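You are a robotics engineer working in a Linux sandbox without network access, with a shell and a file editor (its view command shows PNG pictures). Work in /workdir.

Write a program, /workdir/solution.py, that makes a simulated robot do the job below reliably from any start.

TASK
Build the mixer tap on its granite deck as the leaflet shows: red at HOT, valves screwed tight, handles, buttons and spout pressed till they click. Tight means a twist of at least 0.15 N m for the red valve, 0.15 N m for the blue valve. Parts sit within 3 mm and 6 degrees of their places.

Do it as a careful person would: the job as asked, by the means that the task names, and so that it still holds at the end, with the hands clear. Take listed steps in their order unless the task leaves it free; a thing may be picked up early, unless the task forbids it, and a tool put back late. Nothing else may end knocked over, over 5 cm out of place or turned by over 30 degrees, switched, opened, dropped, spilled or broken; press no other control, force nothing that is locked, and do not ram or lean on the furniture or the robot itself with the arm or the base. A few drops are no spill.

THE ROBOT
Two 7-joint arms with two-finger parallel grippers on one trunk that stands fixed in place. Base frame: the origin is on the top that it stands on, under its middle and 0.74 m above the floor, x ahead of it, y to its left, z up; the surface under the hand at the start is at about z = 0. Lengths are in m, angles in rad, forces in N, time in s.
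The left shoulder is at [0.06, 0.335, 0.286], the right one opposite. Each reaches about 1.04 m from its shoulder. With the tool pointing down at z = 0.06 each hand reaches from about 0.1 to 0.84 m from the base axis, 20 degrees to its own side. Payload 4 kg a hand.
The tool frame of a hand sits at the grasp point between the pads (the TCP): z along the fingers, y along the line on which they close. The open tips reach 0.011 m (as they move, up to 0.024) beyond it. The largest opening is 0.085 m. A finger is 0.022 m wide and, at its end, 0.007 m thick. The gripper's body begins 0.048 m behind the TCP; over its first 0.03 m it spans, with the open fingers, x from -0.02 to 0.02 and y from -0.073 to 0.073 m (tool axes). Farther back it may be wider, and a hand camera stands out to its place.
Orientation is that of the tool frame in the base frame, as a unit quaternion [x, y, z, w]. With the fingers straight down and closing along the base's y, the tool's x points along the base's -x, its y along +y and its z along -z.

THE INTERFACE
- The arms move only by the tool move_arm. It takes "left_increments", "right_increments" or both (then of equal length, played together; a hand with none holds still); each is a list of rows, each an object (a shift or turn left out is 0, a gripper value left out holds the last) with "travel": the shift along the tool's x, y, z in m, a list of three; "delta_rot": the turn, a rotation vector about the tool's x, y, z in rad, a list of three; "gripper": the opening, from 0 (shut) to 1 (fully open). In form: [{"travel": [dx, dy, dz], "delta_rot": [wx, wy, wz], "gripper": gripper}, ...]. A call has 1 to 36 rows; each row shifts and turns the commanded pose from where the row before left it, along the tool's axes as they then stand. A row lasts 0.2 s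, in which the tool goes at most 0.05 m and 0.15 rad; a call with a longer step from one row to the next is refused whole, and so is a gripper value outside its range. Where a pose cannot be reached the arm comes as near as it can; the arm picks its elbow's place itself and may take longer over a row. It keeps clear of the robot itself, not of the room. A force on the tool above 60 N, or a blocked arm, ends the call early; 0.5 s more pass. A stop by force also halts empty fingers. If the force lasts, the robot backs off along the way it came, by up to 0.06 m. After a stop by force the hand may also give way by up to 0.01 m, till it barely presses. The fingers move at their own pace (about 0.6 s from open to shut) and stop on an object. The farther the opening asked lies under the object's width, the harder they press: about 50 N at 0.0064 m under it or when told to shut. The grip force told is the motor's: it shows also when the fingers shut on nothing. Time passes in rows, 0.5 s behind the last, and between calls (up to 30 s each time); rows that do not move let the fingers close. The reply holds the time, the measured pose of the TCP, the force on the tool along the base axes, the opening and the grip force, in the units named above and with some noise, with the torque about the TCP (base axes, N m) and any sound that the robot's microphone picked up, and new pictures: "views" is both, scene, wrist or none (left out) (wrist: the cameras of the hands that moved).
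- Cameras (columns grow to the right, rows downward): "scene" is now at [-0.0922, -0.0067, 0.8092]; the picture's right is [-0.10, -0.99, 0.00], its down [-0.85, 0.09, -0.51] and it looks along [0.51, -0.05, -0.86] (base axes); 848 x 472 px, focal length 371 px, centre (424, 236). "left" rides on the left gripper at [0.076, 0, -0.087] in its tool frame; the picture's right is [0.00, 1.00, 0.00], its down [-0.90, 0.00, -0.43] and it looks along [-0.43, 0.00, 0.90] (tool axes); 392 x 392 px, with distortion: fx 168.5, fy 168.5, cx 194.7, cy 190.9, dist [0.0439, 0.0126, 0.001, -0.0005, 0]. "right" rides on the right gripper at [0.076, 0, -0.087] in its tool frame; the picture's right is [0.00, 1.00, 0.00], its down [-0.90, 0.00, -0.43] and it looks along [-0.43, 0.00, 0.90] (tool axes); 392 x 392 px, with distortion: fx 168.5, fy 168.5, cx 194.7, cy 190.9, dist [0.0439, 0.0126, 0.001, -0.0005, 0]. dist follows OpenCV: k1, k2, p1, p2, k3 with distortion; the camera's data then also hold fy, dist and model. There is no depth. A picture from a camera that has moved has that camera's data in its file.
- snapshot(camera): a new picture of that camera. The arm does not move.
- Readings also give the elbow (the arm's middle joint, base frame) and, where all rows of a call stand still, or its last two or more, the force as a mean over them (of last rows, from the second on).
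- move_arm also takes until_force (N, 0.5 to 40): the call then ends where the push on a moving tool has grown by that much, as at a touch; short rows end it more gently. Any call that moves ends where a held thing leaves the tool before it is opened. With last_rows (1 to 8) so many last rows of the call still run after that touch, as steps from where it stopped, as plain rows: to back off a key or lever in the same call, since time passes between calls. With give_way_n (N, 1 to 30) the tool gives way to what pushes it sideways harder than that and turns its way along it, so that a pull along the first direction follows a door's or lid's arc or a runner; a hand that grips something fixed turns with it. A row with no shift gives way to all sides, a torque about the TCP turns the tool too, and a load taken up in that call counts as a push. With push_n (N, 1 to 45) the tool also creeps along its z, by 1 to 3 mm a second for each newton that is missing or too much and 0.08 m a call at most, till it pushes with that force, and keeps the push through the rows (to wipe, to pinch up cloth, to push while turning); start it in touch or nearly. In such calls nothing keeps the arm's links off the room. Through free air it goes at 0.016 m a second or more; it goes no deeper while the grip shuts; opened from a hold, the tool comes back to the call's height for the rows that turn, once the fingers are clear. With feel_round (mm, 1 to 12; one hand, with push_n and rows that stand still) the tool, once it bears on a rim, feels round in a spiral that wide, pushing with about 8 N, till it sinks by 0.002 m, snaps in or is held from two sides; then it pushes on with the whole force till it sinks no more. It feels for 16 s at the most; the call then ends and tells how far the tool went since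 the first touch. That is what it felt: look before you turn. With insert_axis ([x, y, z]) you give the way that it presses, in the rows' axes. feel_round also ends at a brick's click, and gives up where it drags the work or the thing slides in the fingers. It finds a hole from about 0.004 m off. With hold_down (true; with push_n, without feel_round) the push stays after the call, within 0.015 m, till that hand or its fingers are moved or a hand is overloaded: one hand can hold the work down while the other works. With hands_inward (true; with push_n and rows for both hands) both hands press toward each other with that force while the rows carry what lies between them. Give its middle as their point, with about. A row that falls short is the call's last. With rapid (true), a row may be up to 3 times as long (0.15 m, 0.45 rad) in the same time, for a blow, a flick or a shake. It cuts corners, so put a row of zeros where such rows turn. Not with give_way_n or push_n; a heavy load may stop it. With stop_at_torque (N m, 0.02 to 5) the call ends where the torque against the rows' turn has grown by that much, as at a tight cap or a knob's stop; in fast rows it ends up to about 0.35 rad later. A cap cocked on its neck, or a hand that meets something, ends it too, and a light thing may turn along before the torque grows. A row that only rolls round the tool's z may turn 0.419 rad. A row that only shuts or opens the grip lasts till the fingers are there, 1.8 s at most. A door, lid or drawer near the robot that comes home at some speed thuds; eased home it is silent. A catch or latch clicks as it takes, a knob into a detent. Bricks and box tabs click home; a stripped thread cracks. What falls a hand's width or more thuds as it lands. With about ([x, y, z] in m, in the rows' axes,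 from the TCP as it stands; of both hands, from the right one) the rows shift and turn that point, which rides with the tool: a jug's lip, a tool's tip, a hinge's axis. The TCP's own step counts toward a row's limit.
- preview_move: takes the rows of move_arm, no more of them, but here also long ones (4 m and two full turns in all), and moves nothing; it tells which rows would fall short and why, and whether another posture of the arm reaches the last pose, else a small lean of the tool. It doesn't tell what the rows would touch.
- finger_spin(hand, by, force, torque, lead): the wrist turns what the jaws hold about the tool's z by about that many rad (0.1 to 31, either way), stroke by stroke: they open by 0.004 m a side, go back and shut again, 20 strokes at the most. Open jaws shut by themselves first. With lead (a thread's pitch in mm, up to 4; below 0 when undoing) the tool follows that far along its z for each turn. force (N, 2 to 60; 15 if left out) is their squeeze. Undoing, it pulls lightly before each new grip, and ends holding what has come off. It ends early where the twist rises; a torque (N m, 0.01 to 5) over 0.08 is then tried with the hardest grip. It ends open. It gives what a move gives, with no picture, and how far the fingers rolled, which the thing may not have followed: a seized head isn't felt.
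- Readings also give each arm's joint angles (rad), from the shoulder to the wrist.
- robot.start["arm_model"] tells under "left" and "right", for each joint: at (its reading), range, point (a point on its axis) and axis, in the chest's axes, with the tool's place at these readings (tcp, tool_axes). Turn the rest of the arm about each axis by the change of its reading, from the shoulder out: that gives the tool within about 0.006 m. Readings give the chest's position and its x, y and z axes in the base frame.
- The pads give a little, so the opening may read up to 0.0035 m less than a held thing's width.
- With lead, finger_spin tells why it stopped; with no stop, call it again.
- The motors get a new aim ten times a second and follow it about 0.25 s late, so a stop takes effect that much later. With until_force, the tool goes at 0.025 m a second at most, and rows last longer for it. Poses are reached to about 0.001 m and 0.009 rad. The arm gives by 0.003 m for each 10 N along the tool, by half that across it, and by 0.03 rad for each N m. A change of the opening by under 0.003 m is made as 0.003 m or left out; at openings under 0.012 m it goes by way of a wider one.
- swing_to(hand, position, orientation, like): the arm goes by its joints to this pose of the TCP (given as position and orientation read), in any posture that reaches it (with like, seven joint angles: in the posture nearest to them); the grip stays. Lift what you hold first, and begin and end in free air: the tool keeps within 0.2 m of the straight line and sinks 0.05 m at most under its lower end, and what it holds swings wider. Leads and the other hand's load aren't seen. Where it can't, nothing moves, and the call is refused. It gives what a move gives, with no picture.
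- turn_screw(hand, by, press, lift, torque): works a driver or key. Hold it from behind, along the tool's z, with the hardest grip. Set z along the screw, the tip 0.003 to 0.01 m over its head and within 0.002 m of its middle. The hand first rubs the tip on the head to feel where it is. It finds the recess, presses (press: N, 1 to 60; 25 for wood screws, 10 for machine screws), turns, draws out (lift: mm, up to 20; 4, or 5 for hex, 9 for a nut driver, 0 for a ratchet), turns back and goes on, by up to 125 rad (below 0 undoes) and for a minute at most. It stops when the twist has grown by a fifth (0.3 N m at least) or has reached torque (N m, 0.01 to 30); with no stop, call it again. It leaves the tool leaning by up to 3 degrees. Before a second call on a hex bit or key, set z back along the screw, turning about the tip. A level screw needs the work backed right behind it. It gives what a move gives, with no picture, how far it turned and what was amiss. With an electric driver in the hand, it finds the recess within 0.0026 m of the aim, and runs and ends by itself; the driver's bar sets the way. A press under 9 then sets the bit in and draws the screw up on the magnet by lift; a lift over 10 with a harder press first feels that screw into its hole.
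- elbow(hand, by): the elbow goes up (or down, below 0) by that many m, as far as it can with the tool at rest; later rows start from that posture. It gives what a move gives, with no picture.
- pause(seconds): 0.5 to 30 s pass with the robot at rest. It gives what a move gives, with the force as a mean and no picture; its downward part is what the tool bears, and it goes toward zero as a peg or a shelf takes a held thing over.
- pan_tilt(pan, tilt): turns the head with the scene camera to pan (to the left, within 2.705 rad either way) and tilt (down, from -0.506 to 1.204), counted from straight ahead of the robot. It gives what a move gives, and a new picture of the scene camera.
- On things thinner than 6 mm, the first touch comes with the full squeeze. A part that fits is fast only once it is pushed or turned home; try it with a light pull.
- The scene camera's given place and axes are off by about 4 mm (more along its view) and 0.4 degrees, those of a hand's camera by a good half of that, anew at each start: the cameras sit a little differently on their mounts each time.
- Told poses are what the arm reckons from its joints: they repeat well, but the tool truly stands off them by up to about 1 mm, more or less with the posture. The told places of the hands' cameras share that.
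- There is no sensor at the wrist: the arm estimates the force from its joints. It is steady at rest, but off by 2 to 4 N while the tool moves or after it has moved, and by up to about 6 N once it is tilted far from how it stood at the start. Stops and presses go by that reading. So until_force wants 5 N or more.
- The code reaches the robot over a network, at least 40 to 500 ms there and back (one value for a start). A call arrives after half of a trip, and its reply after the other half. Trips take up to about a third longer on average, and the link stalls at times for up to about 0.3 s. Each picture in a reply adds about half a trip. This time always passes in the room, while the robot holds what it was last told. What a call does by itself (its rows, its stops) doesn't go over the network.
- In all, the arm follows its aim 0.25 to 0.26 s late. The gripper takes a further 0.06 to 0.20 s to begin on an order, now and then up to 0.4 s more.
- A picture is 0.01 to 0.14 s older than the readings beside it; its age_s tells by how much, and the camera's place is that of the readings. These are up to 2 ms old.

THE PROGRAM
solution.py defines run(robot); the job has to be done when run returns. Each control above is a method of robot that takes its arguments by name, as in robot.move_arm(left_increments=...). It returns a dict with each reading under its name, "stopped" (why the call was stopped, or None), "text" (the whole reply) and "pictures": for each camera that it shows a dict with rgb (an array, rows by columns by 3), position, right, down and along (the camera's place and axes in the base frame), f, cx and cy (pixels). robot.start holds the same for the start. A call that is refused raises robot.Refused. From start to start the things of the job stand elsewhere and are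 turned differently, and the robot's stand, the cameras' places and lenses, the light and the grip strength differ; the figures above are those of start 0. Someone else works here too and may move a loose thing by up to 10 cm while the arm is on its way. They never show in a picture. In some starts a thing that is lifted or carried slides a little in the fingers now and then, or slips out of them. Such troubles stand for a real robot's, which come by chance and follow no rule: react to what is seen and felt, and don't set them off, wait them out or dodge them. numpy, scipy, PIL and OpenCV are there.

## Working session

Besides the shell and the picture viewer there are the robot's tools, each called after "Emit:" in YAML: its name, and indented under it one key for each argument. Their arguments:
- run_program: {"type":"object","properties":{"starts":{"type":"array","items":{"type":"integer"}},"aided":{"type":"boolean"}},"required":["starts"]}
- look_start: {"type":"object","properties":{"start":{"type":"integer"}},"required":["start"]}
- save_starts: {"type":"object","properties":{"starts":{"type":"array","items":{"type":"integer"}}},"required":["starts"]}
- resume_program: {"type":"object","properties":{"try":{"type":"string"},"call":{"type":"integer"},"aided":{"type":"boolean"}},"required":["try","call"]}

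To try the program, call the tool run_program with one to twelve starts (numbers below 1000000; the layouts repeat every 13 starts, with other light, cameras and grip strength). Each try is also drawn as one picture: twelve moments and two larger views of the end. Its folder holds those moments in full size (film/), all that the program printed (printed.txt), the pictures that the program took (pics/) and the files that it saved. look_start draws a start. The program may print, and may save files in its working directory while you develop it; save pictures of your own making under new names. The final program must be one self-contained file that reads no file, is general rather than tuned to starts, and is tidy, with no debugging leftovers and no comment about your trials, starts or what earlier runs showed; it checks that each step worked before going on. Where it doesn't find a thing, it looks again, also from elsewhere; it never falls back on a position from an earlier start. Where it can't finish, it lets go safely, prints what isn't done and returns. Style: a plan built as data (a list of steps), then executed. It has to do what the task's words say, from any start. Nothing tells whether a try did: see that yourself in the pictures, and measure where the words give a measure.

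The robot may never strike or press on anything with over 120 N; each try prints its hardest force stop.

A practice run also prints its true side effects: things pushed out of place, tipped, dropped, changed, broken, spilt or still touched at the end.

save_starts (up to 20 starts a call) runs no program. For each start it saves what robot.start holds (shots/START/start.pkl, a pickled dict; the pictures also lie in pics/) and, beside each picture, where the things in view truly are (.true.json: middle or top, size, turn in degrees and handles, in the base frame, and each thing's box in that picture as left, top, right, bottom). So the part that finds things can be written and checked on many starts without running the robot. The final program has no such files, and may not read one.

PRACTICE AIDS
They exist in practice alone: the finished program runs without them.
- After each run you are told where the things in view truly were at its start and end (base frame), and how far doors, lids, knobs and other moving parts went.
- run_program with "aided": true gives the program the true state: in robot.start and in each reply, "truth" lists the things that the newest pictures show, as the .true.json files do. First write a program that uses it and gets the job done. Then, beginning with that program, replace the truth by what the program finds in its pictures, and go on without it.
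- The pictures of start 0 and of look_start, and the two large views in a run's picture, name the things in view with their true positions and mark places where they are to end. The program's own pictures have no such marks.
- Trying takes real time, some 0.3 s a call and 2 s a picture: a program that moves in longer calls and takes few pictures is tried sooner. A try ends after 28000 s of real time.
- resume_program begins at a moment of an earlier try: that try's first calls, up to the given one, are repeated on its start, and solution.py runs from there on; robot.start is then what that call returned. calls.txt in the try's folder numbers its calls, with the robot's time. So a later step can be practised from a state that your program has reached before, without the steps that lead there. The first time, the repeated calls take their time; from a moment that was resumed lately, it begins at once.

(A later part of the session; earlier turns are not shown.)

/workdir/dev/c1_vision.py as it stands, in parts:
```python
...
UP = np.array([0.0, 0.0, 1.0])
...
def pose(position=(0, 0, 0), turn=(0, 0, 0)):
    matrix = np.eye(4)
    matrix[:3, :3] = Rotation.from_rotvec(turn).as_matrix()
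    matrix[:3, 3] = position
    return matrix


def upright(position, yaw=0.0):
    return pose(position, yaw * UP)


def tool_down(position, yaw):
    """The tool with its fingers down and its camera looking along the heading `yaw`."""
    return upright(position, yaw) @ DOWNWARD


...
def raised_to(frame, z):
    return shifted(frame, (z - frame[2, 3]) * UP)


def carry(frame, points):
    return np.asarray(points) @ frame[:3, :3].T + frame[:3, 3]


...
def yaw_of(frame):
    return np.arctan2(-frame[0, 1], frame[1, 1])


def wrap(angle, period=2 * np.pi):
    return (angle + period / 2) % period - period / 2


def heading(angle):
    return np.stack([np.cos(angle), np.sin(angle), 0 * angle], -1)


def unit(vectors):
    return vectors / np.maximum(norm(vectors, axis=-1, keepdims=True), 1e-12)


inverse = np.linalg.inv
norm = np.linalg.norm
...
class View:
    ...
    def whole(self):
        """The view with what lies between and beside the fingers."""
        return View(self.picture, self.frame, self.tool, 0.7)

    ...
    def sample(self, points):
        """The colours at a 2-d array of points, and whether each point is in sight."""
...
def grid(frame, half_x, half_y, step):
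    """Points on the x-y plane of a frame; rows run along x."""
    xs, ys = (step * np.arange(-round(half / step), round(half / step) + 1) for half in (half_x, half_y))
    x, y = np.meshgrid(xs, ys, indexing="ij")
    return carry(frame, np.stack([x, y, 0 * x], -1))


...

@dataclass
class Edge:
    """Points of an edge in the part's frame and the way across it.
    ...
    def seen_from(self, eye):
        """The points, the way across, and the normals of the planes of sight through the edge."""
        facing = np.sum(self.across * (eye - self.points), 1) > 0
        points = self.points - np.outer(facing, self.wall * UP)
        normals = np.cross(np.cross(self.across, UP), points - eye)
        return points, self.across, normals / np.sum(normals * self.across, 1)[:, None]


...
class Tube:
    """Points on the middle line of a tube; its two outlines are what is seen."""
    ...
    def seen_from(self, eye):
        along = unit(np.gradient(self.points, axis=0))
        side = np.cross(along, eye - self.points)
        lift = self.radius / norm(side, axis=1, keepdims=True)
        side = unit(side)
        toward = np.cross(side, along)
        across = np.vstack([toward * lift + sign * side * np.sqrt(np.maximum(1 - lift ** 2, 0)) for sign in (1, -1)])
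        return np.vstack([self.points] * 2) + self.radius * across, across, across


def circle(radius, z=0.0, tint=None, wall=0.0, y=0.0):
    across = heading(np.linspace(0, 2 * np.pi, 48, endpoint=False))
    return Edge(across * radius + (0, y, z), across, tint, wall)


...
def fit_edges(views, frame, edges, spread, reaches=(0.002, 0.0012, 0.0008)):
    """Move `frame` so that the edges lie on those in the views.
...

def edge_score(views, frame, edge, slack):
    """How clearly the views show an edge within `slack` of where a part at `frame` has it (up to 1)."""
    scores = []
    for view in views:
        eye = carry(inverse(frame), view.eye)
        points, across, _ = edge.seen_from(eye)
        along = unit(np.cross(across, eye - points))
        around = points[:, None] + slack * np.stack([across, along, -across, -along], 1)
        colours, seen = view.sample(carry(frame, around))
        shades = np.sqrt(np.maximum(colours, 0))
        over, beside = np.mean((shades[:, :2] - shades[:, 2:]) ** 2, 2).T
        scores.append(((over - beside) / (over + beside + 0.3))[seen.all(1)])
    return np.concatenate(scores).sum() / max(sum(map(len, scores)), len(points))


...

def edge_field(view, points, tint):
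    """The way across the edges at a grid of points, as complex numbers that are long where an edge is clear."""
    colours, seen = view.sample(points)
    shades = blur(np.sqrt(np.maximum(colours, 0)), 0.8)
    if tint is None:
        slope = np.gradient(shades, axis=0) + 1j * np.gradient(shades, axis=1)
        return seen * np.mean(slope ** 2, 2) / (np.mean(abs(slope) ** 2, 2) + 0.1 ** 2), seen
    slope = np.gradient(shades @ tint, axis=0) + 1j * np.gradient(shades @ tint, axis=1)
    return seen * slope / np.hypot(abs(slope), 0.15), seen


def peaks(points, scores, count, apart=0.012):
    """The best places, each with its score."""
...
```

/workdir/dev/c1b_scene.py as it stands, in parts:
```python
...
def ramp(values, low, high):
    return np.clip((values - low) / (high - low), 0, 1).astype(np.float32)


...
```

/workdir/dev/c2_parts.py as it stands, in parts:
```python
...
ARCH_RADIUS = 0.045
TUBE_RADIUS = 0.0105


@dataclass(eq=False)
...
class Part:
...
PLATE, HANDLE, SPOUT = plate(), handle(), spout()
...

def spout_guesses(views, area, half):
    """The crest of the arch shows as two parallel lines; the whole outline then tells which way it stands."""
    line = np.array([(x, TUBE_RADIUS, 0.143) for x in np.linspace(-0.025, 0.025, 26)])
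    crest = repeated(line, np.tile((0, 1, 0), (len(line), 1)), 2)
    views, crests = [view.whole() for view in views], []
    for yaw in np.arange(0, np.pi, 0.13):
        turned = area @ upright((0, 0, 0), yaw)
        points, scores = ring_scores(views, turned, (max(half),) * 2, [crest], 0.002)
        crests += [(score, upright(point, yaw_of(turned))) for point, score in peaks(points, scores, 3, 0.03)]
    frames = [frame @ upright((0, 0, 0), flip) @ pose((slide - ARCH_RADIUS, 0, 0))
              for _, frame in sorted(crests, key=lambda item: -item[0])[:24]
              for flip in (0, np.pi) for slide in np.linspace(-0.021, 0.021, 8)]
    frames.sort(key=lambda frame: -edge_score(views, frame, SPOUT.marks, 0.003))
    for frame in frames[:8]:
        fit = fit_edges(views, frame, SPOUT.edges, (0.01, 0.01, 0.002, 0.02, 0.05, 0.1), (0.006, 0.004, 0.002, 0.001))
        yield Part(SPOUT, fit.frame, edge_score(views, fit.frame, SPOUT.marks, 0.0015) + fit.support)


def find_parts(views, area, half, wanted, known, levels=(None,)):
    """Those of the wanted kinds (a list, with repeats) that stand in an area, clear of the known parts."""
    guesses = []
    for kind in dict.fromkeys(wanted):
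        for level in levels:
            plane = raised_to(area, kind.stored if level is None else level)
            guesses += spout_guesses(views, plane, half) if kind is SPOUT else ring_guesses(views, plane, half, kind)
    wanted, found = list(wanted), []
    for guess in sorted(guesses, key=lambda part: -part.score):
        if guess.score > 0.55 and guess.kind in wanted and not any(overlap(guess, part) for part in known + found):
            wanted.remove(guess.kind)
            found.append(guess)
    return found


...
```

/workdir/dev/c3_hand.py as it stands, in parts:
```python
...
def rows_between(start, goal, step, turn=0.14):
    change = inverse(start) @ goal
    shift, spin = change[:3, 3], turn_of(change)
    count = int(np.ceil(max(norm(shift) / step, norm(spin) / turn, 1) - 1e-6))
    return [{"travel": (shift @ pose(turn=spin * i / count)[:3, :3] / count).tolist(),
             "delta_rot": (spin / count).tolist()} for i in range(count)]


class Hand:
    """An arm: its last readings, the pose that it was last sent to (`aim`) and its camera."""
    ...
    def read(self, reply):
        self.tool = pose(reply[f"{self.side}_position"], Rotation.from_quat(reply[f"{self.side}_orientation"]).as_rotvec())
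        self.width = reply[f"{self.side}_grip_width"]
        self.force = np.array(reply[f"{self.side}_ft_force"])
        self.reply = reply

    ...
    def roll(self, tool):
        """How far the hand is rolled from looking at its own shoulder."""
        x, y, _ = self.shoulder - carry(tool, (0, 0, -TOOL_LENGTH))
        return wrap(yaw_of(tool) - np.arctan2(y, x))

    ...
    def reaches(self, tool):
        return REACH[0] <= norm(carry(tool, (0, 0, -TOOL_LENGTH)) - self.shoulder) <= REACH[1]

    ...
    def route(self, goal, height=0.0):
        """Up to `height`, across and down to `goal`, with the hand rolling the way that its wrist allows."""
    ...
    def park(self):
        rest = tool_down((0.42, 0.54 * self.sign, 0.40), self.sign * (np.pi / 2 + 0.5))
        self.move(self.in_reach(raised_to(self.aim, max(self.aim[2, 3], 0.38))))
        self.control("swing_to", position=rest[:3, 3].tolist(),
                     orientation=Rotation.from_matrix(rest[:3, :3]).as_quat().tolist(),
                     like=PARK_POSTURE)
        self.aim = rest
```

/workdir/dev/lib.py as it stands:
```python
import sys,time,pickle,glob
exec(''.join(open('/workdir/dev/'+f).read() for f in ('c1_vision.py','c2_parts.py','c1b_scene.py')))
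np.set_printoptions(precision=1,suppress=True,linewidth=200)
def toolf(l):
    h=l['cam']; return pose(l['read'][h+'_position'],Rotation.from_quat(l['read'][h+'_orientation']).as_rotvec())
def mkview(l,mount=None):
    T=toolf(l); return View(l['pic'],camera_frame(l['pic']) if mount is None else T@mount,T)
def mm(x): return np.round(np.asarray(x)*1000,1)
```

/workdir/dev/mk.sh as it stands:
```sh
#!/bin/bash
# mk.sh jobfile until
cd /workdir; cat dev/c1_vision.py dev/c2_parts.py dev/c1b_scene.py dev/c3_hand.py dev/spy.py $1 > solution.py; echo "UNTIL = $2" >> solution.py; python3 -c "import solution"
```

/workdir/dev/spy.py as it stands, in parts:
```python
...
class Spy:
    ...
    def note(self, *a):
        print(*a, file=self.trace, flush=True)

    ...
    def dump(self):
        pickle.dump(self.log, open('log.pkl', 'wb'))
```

```bash
cd /workdir; python3 - <<'E'
s=open('dev/c1_vision.py').read()
old=s[s.index('        along = unit(np.gradient(self.points, axis=0))'):s.index('def circle(')]
new='''        along = unit(np.gradient(self.points, axis=0))
        side = np.cross(along, eye - self.points)
        lift = self.radius / norm(side, axis=-1, keepdims=True)
        side = unit(side)
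        toward, side = np.cross(side, along) * lift, side * np.sqrt(np.maximum(1 - lift ** 2, 0))
        across = np.concatenate([toward + side, toward - side], -2)
        return np.vstack([self.points] * 2) + self.radius * across, across, across


'''
s=s.replace(old,new)
open('dev/c1_vision.py','w').write(s)
E
cat > dev/t_sp3.py <<'E'
exec(open('dev/lib.py').read())
def scores(views,frame,edge,slack,shifts):
    out=[];cnt=[];gr=[]
    for view in views:
        eye=(carry(inverse(frame),view.eye)-shifts)[:,None]
        points,across,_=edge.seen_from(eye)
        along=unit(np.cross(across,eye-points))
        around=(points+shifts[:,None])[:,:,None]+slack*np.stack([across,along,-across,-along],2)
        c,seen=view.sample(carry(frame,around).reshape(len(shifts),-1,3))
        sh=np.sqrt(np.maximum(c,0)).reshape(len(shifts),-1,4,3); seen=seen.reshape(len(shifts),-1,4).all(2)
        d=np.mean((sh[:,:,:2]-sh[:,:,2:])**2,3)
        out.append((((d[...,0]-d[...,1])/(d.sum(2)+0.3))*seen).sum(1)); cnt.append(seen.sum(1))
        c,seen=view.sample(carry(frame,edge.points[-8:-1]+shifts[:,None]))
        c=c+5; warm=(c[...,0]-c[...,2])/c.mean(2); gr.append((ramp(warm,0.3,0.15)*seen).sum(1)/np.maximum(seen.sum(1),1)+(seen.sum(1)==0))
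    n=2*len(edge.points)
    return np.sum(out,0)/np.maximum(np.sum(cnt,0),2*n),np.min(gr,0)
SP=pickle.load(open('/tmp/sp.pkl','rb'))
T=Tube(SPOUT.marks.points[3::4]-(0.045,0,0),0.0105)
for d,(sp,mat) in zip(sorted(glob.glob('runs/013*')),SP):
    L=pickle.load(open(d+'/log.pkl','rb')); C=pickle.load(open(d+'/cal.pkl','rb'))
    for h,idx in (('left',(11,12,13)),('left',(11,13,15)),('right',(26,27,28))):
        V=[mkview(L[i],C[h]['mount']).whole() for i in idx]; t=time.time()
        area=raised_to(C['mats'][h=='right'],0.014)
        P=grid(area,0.16,0.11,0.005).reshape(-1,3); R=[]
        for yaw in np.radians(np.arange(0,360,10)):
            f=upright((0,0,0),yaw); s,g=scores(V,f,T,0.004,P@f[:3,:3]); R.append((s,g))
        R=np.array(R); mid=carry(sp,(0.045,0,0.14))
        near=(norm(P[:,:2]-mid[:2],axis=1)<0.012)[None]; 
        same=(abs(wrap(np.radians(np.arange(0,360,10))-yaw_of(sp)))<0.3)[:,None]
        far=(norm(P[:,:2]-mid[:2],axis=1)>0.025)[None]
        o=[]
        for S in (R[:,0],R[:,0]+0.4*R[:,1]): o.append([round(float((S*m).max()),2) for m in (near&same,near&~same,far)])
        print(d[-7:],h,o,round(time.time()-t,1))
E
python3 dev/t_sp3.py
```

```text
_start1 left [[0.37, 0.28, 0.41], [0.68, 0.66, 0.72]] 4.8
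_start1 left [[0.35, 0.35, 0.39], [0.63, 0.75, 0.62]] 4.7
_start1 right [[0.0, 0.0, 0.37], [0.0, 0.0, 0.63]] 4.9
start10 left [[0.66, 0.5, 0.43], [0.92, 0.79, 0.5]] 4.8
start10 left [[0.58, 0.44, 0.44], [0.89, 0.72, 0.51]] 5.2
start10 right [[-0.0, -0.0, 0.36], [0.0, 0.0, 0.7]] 5.2
_start2 left [[0.56, 0.46, 0.45], [0.86, 0.76, 0.54]] 5.2
_start2 left [[0.61, 0.49, 0.41], [0.91, 0.78, 0.55]] 5.0
_start2 right [[-0.0, -0.0, 0.38], [0.0, 0.0, 0.63]] 5.3
_start5 left [[0.64, 0.57, 0.45], [1.03, 0.92, 0.72]] 4.9
_start5 left [[0.62, 0.57, 0.44], [1.02, 0.93, 0.67]] 4.8
_start5 right [[0.0, 0.0, 0.33], [0.0, 0.0, 0.69]] 5.0
_start6 left [[0.59, 0.48, 0.4], [0.9, 0.71, 0.51]] 4.8
_start6 left [[0.55, 0.42, 0.42], [0.86, 0.66, 0.54]] 4.8
_start6 right [[-0.0, -0.0, 0.42], [0.0, 0.0, 0.68]] 5.1
```

```bash
cd /workdir; python3 - <<'E'
s=open('dev/c1_vision.py').read()
old=s[s.index('def edge_score('):s.index('def edge_field')]
new='''def edge_scores(views, frames, edge, slack):
    """For each of a stack of frames: how clearly the views show an edge there, within `slack` (up to 1)."""
    turns, places = frames[:, :3, :3], frames[:, None, :3, 3]
    total = count = 0
    for view in views:
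        eyes = (view.eye - places) @ turns
        points, across, _ = edge.seen_from(eyes)
        along = unit(np.cross(across, eyes - points))
        around = [(points + slack * way) @ turns.transpose(0, 2, 1) + places for way in (across, along, -across, -along)]
        colours, seen = map(np.array, zip(*map(view.sample, around)))
        shades, seen = np.sqrt(np.maximum(colours, 0)), seen.all(0)
        over, beside = np.mean((shades[:2] - shades[2:]) ** 2, -1)
        total += np.sum(seen * (over - beside) / (over + beside + 0.3), 1)
        count += seen.sum(1)
    return total / np.maximum(count, min(len(views), 2) * seen.shape[1])


def best_turn(views, frame, edge, period, slack=0.0012):
    """The frame turned about its z so that the edge fits the views best, and how well it does."""
    yaws = np.arange(0, period, slack / norm(edge.points[:, :2], axis=1).max())
    frames = np.array([frame @ upright((0, 0, 0), yaw) for yaw in yaws])
    scores = edge_scores(views, frames, edge, slack)
    return frames[scores.argmax()], scores.max()


'''
s=s.replace(old,new)
old=s[s.index('        facing = np.sum(self.across * (eye - self.points), 1) > 0'):s.index('@dataclass\nclass Tube')]
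new='''        facing = np.sum(self.across * (eye - self.points), -1, keepdims=True) > 0
        points = self.points - facing * self.wall * UP
        normals = np.cross(np.cross(self.across, UP), points - eye)
        return points, self.across, normals / np.sum(normals * self.across, -1, keepdims=True)


'''
s=s.replace(old,new)
open('dev/c1_vision.py','w').write(s)
s=open('dev/c2_parts.py').read()
old=s[s.index('def spout_guesses'):s.index('def find_parts')]
new='''def spout_guesses(views, area, half):
    """Tries the spout's outline all over the area, turned about the crest of its arch."""
    views = [view.whole() for view in views]
    crests = grid(area, *np.subtract(half, 0.02), 0.005).reshape(-1, 3)
    sketch = Tube(SPOUT.marks.points[3::4], TUBE_RADIUS)
    guesses = []
    for yaw in np.radians(np.arange(0, 360, 10)):
        frames = np.tile(upright((0, 0, 0), yaw), (len(crests), 1, 1))
        frames[:, :3, 3] = crests - ARCH_RADIUS * heading(yaw)
        scores = edge_scores(views, frames, sketch, 0.004)
        guesses += [(score, upright(foot, yaw)) for foot, score in peaks(frames[:, :3, 3], scores, 4)]
    for _, frame in sorted(guesses, key=lambda guess: -guess[0])[:30]:
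        frame = fit_edges(views, frame, SPOUT.edges, SPOUT_SPREAD, (0.005, 0.003, 0.0015, 0.001)).frame
        yield Part(SPOUT, frame, 1.3 * edge_scores(views, frame[None], SPOUT.marks, 0.0015)[0])


'''
s=s.replace(old,new).replace('TUBE_RADIUS = 0.0105\n','TUBE_RADIUS = 0.0105\nSPOUT_SPREAD = (0.008, 0.008, 0.001, 0.02, 0.05, 0.1)\n')
open('dev/c2_parts.py','w').write(s)
E
cat > dev/t_sp2.py <<'E'
exec(open('dev/lib.py').read())
SP=pickle.load(open('/tmp/sp.pkl','rb'))
for d,(sp,mat) in zip(sorted(glob.glob('runs/013*')),SP):
    L=pickle.load(open(d+'/log.pkl','rb')); C=pickle.load(open(d+'/cal.pkl','rb')); print(d[-7:],end=' ')
    for idx in ((11,12,13),(11,13,15)):
        V=[mkview(L[i],C['left']['mount']) for i in idx]
        G=[(round(float(g.score),2),norm(carry(g.frame,(0.045,0,0.14))-carry(sp,(0.045,0,0.14)))<0.006,abs(yaw_of(inverse(sp)@g.frame))<0.1) for g in spout_guesses(V,raised_to(mat,0.014),(0.19,0.14))]
        print([max([s for s,a,b in G if f(a,b)]+[0]) for f in (lambda a,b:a and b,lambda a,b:a and not b,lambda a,b:not a)],end=' ')
    V=[mkview(l,C['right']['mount']) for l in L if l['cam']=='right' and l['tag']=='survey']; t=time.time()
    print('   right',round(max(g.score for g in spout_guesses(V,raised_to(C['mats'][1],0.014),(0.19,0.14))),2),round(time.time()-t,1))
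E
python3 dev/t_sp2.py
```

```text
_start1 [0.66, 0, 0.42] [0.67, 0.58, 0.42]    right 0.52 4.6
start10 [0.93, 0.72, 0.59] [0.91, 0.74, 0.58]    right 0.31 4.5
_start2 [0.86, 0.67, 0.55] [0.86, 0.71, 0.53]    right 0.28 5.0
_start5 [0.91, 0.7, 0.63] [0.84, 0.7, 0.58]    right 0.28 4.5
_start6 [0.87, 0.71, 0.47] [0.85, 0.7, 0.5]    right 0.32 4.9
```

```bash
cd /workdir; cat > dev/e5.py <<'E'


def run(robot):
    robot = Spy(robot)
    try:
        hands = [Hand(robot, s) for s in ('left', 'right')]
        for h in hands:
            h.park()
        s = os.getcwd().split('start')[-1]
        f = {'1': upright((0.1105, -0.0099, 0.014), np.radians(43)), '6': upright((0.0618, 0.1478, 0.014), np.radians(31))}[s]
        shown = 0
        for h in hands:
            for yaw in (0, np.pi):
                out = []
                for lean in (-0.45, -0.3, -0.15, 0, 0.15, 0.3, 0.45):
                    g = f @ tool_down((0, 0, 0.093), yaw) @ pose(turn=(0, lean, 0)) @ pose((0, 0, -0.025))
                    way = [h.aim] + h.route(g, 0.26)
                    rows = [r for a, b in zip(way, way[1:]) for r in rows_between(a, b, 2, 3)]
                    t = time.time()
                    r = robot.preview_move(**{h.side + '_increments': rows})
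                    robot.note(h.side, round(yaw), lean, 'reach', h.reaches(g), 'roll', round(h.roll(g), 1), len(rows), round(time.time() - t, 1), r['text'][:330].replace('\n', ' / '))
                    if shown < 1:
                        robot.note(list(r.keys())); shown += 1
    except Exception:
        print(traceback.format_exc()[-400:])
    finally:
        robot.dump()
E
dev/mk.sh dev/e5.py 0
```

```text
(no output)
```

Emit:
run_program:
  starts: [1,6]

```text
start 1: the program ran to its end; ended at 15 s after 32 calls; force stops 0; side effects: none; picture: runs/014_start1/film.png
truly, at the start (base frame, m): granite tap deck middle [0.441, -0.174, 0.062], turned 134.0 degrees; cover plate middle [0.712, -0.401, 0.022], turned -126.0 degrees; flat rosette middle [0.673, -0.233, 0.014], turned 144.0 degrees; bell shroud middle [0.374, 0.062, 0.024], turned 133.0 degrees; spline sleeve middle [0.327, 0.112, 0.017], turned 133.0 degrees; flat rosette middle [0.628, -0.294, 0.014], turned 144.0 degrees; bell shroud middle [0.323, 0.014, 0.024], turned 133.0 degrees; spline sleeve middle [0.283, 0.071, 0.017], turned 133.0 degrees; tall spout collar middle [0.589, -0.366, 0.024], turned 144.0 degrees; spout bush middle [0.575, -0.443, 0.014], turned 144.0 degrees; red valve middle [0.683, -0.33, 0.04], turned 144.0 degrees; cross handle middle [0.263, -0.031, 0.026], turned 133.0 degrees; red button middle [0.239, 0.118, 0.018], turned 133.0 degrees; blue valve middle [0.725, -0.274, 0.04], turned 144.0 degrees; cross handle middle [0.205, -0.087, 0.026], turned 133.0 degrees; blue button middle [0.28, 0.157, 0.018], turned 133.0 degrees
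truly, at the end (base frame, m): granite tap deck middle [0.441, -0.174, 0.062], turned 134.0 degrees; cover plate middle [0.712, -0.401, 0.022], turned -126.0 degrees; flat rosette middle [0.673, -0.233, 0.014], turned 144.0 degrees; bell shroud middle [0.374, 0.062, 0.024], turned 133.0 degrees; spline sleeve middle [0.327, 0.112, 0.017], turned 133.0 degrees; flat rosette middle [0.628, -0.294, 0.014], turned 144.0 degrees; bell shroud middle [0.323, 0.014, 0.024], turned 133.0 degrees; spline sleeve middle [0.283, 0.071, 0.017], turned 133.0 degrees; tall spout collar middle [0.589, -0.366, 0.024], turned 144.0 degrees; spout bush middle [0.575, -0.443, 0.014], turned 144.0 degrees; red valve middle [0.683, -0.33, 0.04], turned 144.0 degrees; cross handle middle [0.263, -0.031, 0.026], turned 133.0 degrees; red button middle [0.239, 0.118, 0.018], turned 133.0 degrees; blue valve middle [0.725, -0.274, 0.04], turned 144.0 degrees; cross handle middle [0.205, -0.087, 0.026], turned 133.0 degrees; blue button middle [0.28, 0.157, 0.018], turned 133.0 degrees

start 6: the program ran to its end; ended at 22 s after 32 calls; force stops 0; side effects: none; picture: runs/014_start6/film.png
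truly, at the start (base frame, m): granite tap deck middle [0.377, -0.071, 0.062], turned 128.0 degrees; cover plate middle [0.653, -0.28, 0.022], turned -133.0 degrees; flat rosette middle [0.633, -0.109, 0.014], turned 137.0 degrees; bell shroud middle [0.333, 0.175, 0.024], turned 124.0 degrees; spline sleeve middle [0.295, 0.232, 0.017], turned 124.0 degrees; flat rosette middle [0.582, -0.164, 0.014], turned 137.0 degrees; bell shroud middle [0.275, 0.136, 0.024], turned 124.0 degrees; spline sleeve middle [0.245, 0.198, 0.017], turned 124.0 degrees; tall spout collar middle [0.534, -0.232, 0.024], turned 137.0 degrees; spout bush middle [0.512, -0.307, 0.014], turned 137.0 degrees; red valve middle [0.632, -0.206, 0.04], turned 137.0 degrees; cross handle middle [0.208, 0.101, 0.026], turned 124.0 degrees; red button middle [0.209, 0.252, 0.018], turned 124.0 degrees; blue valve middle [0.68, -0.155, 0.04], turned 137.0 degrees; cross handle middle [0.142, 0.056, 0.026], turned 124.0 degrees; blue button middle [0.256, 0.284, 0.018], turned 124.0 degrees
truly, at the end (base frame, m): granite tap deck middle [0.377, -0.071, 0.062], turned 128.0 degrees; cover plate middle [0.653, -0.28, 0.022], turned -133.0 degrees; flat rosette middle [0.633, -0.109, 0.014], turned 137.0 degrees; bell shroud middle [0.333, 0.175, 0.024], turned 124.0 degrees; spline sleeve middle [0.295, 0.232, 0.017], turned 124.0 degrees; flat rosette middle [0.582, -0.164, 0.014], turned 137.0 degrees; bell shroud middle [0.275, 0.136, 0.024], turned 124.0 degrees; spline sleeve middle [0.245, 0.198, 0.017], turned 124.0 degrees; tall spout collar middle [0.534, -0.232, 0.024], turned 137.0 degrees; spout bush middle [0.512, -0.307, 0.014], turned 137.0 degrees; red valve middle [0.632,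 -0.206, 0.04], turned 137.0 degrees; cross handle middle [0.208, 0.101, 0.026], turned 124.0 degrees; red button middle [0.209, 0.252, 0.018], turned 124.0 degrees; blue valve middle [0.68, -0.155, 0.04], turned 137.0 degrees; cross handle middle [0.142, 0.056, 0.026], turned 124.0 degrees; blue button middle [0.256, 0.284, 0.018], turned 124.0 degrees
```

```bash
cd /workdir; sed -n 5,7p runs/014_start1/trace.txt | cut -c1-420; for s in 1 6; do echo == $s; tail -n +5 runs/014_start$s/trace.txt | grep "^left\|^right" | sed 's/nothing moved[^/]*\///' | cut -c1-210; done
```

```text
left 0 -0.45 reach True roll -0.7 4 0.2 every row is in reach
['stopped', 'text', 'every row is in reach', 'pictures']
left 0 -0.3 reach True roll -0.8 4 0.2 every row is in reach
== 1
left 0 -0.45 reach True roll -0.7 4 0.2 every row is in reach
left 0 -0.3 reach True roll -0.8 4 0.2 every row is in reach
left 0 -0.15 reach True roll -0.9 4 0.2 every row is in reach
left 0 0 reach True roll -1.0 4 0.2 every row is in reach
left 0 0.15 reach True roll -1.1 4 0.4 every row is in reach
left 0 0.3 reach True roll -1.2 4 0.2 every row is in reach
left 0 0.45 reach True roll -1.4 4 0.2 every row is in reach
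left 3 -0.45 reach True roll 1.8 4 0.2 every row is in reach
left 3 -0.3 reach True roll 1.9 4 0.3 every row is in reach
left 3 -0.15 reach True roll 2.0 4 0.3 every row is in reach
left 3 0 reach True roll 2.2 4 0.2 every row is in reach
left 3 0.15 reach True roll 2.3 4 0.2 every row is in reach
left 3 0.3 reach True roll 2.4 4 0.5 every row is in reach
left 3 0.45 reach True roll 2.4 4 0.5 every row is in reach
right 0 -0.45 reach True roll 2.1 4 0.2 every row is in reach
right 0 -0.3 reach True roll 2.2 4 0.2 every row is in reach
right 0 -0.15 reach True roll 2.4 4 0.2 every row is in reach
right 0 0 reach True roll 2.5 4 0.2 every row is in reach
right 0 0.15 reach True roll 2.6 4 0.2 every row is in reach
right 0 0.3 reach True roll 2.6 4 0.2 every row is in reach
right 0 0.45 reach True roll 2.7 4 0.2 every row is in reach
right 3 -0.45 reach True roll -0.5 4 0.2 every row is in reach
right 3 -0.3 reach True roll -0.5 4 0.5 every row is in reach
right 3 -0.15 reach True roll -0.6 4 0.2 every row is in reach
right 3 0 reach True roll -0.7 4 0.3 every row is in reach
right 3 0.15 reach True roll -0.8 4 0.2 every row is in reach
right 3 0.3 reach True roll -0.9 4 0.2 every row is in reach
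right 3 0.45 reach True roll -1.1 4 0.2 every row is in reach
== 6
left 0 -0.45 reach True roll -0.6 4 0.3 every row is in reach
left 0 -0.3 reach True roll -0.7 4 0.3 every row is in reach
left 0 -0.15 reach True roll -0.9 4 0.6 every row is in reach
left 0 0 reach False roll -1.1 4 0.5 every row is in reach
left 0 0.15 reach False roll -1.3 4 0.6 left hand would fall short: row 4 (row 4: joint 4 at its end (1 is at the shoulder); short by 0.019 m and 0.0 rad; no clear posture reaches the last pose from here; it do
left 0 0.3 reach False roll -1.6 4 0.5 left hand would fall short: row 4 (row 4: joint 4 at its end (1 is at the shoulder); short by 0.033 m and 0.0 rad; no clear posture reaches the last pose from here; it doe
left 0 0.45 reach False roll -1.9 4 0.5 left hand would fall short: row 4 (row 4: joint 4 at its end (1 is at the shoulder); short by 0.043 m and 0.0 rad; no clear posture reaches the last pose from here; it do
left 3 -0.45 reach False roll 1.3 4 0.6 left hand would fall short: row 4 (row 4: joint 4 at its end (1 is at the shoulder); short by 0.043 m and 0.0 rad; no clear posture reaches the last pose from here; it do
left 3 -0.3 reach False roll 1.5 4 0.5 left hand would fall short: row 4 (row 4: joint 4 at its end (1 is at the shoulder); short by 0.033 m and 0.0 rad; no clear posture reaches the last pose from here; it doe
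left 3 -0.15 reach False roll 1.8 4 0.5 left hand would fall short: row 4 (row 4: joint 4 at its end (1 is at the shoulder); short by 0.017 m and 0.0 rad; no clear posture reaches the last pose from here; it do
left 3 0 reach False roll 2.1 4 0.5 every row is in reach
left 3 0.15 reach True roll 2.3 4 0.5 every row is in reach
left 3 0.3 reach True roll 2.4 4 0.5 every row is in reach
left 3 0.45 reach True roll 2.5 4 0.5 every row is in reach
right 0 -0.45 reach True roll 1.8 4 0.3 every row is in reach
right 0 -0.3 reach True roll 1.9 4 0.3 every row is in reach
right 0 -0.15 reach True roll 2.0 4 0.5 every row is in reach
right 0 0 reach True roll 2.1 4 0.3 every row is in reach
right 0 0.15 reach True roll 2.2 4 0.4 every row is in reach
right 0 0.3 reach True roll 2.3 4 0.3 every row is in reach
right 0 0.45 reach True roll 2.3 4 0.3 every row is in reach
right 3 -0.45 reach True roll -0.8 4 0.3 every row is in reach
right 3 -0.3 reach True roll -0.9 4 0.3 every row is in reach
right 3 -0.15 reach True roll -0.9 4 0.3 every row is in reach
right 3 0 reach True roll -1.0 4 0.3 every row is in reach
right 3 0.15 reach True roll -1.1 4 0.6 every row is in reach
right 3 0.3 reach True roll -1.2 4 0.6 every row is in reach
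right 3 0.45 reach True roll -1.3 4 0.6 every row is in reach
```

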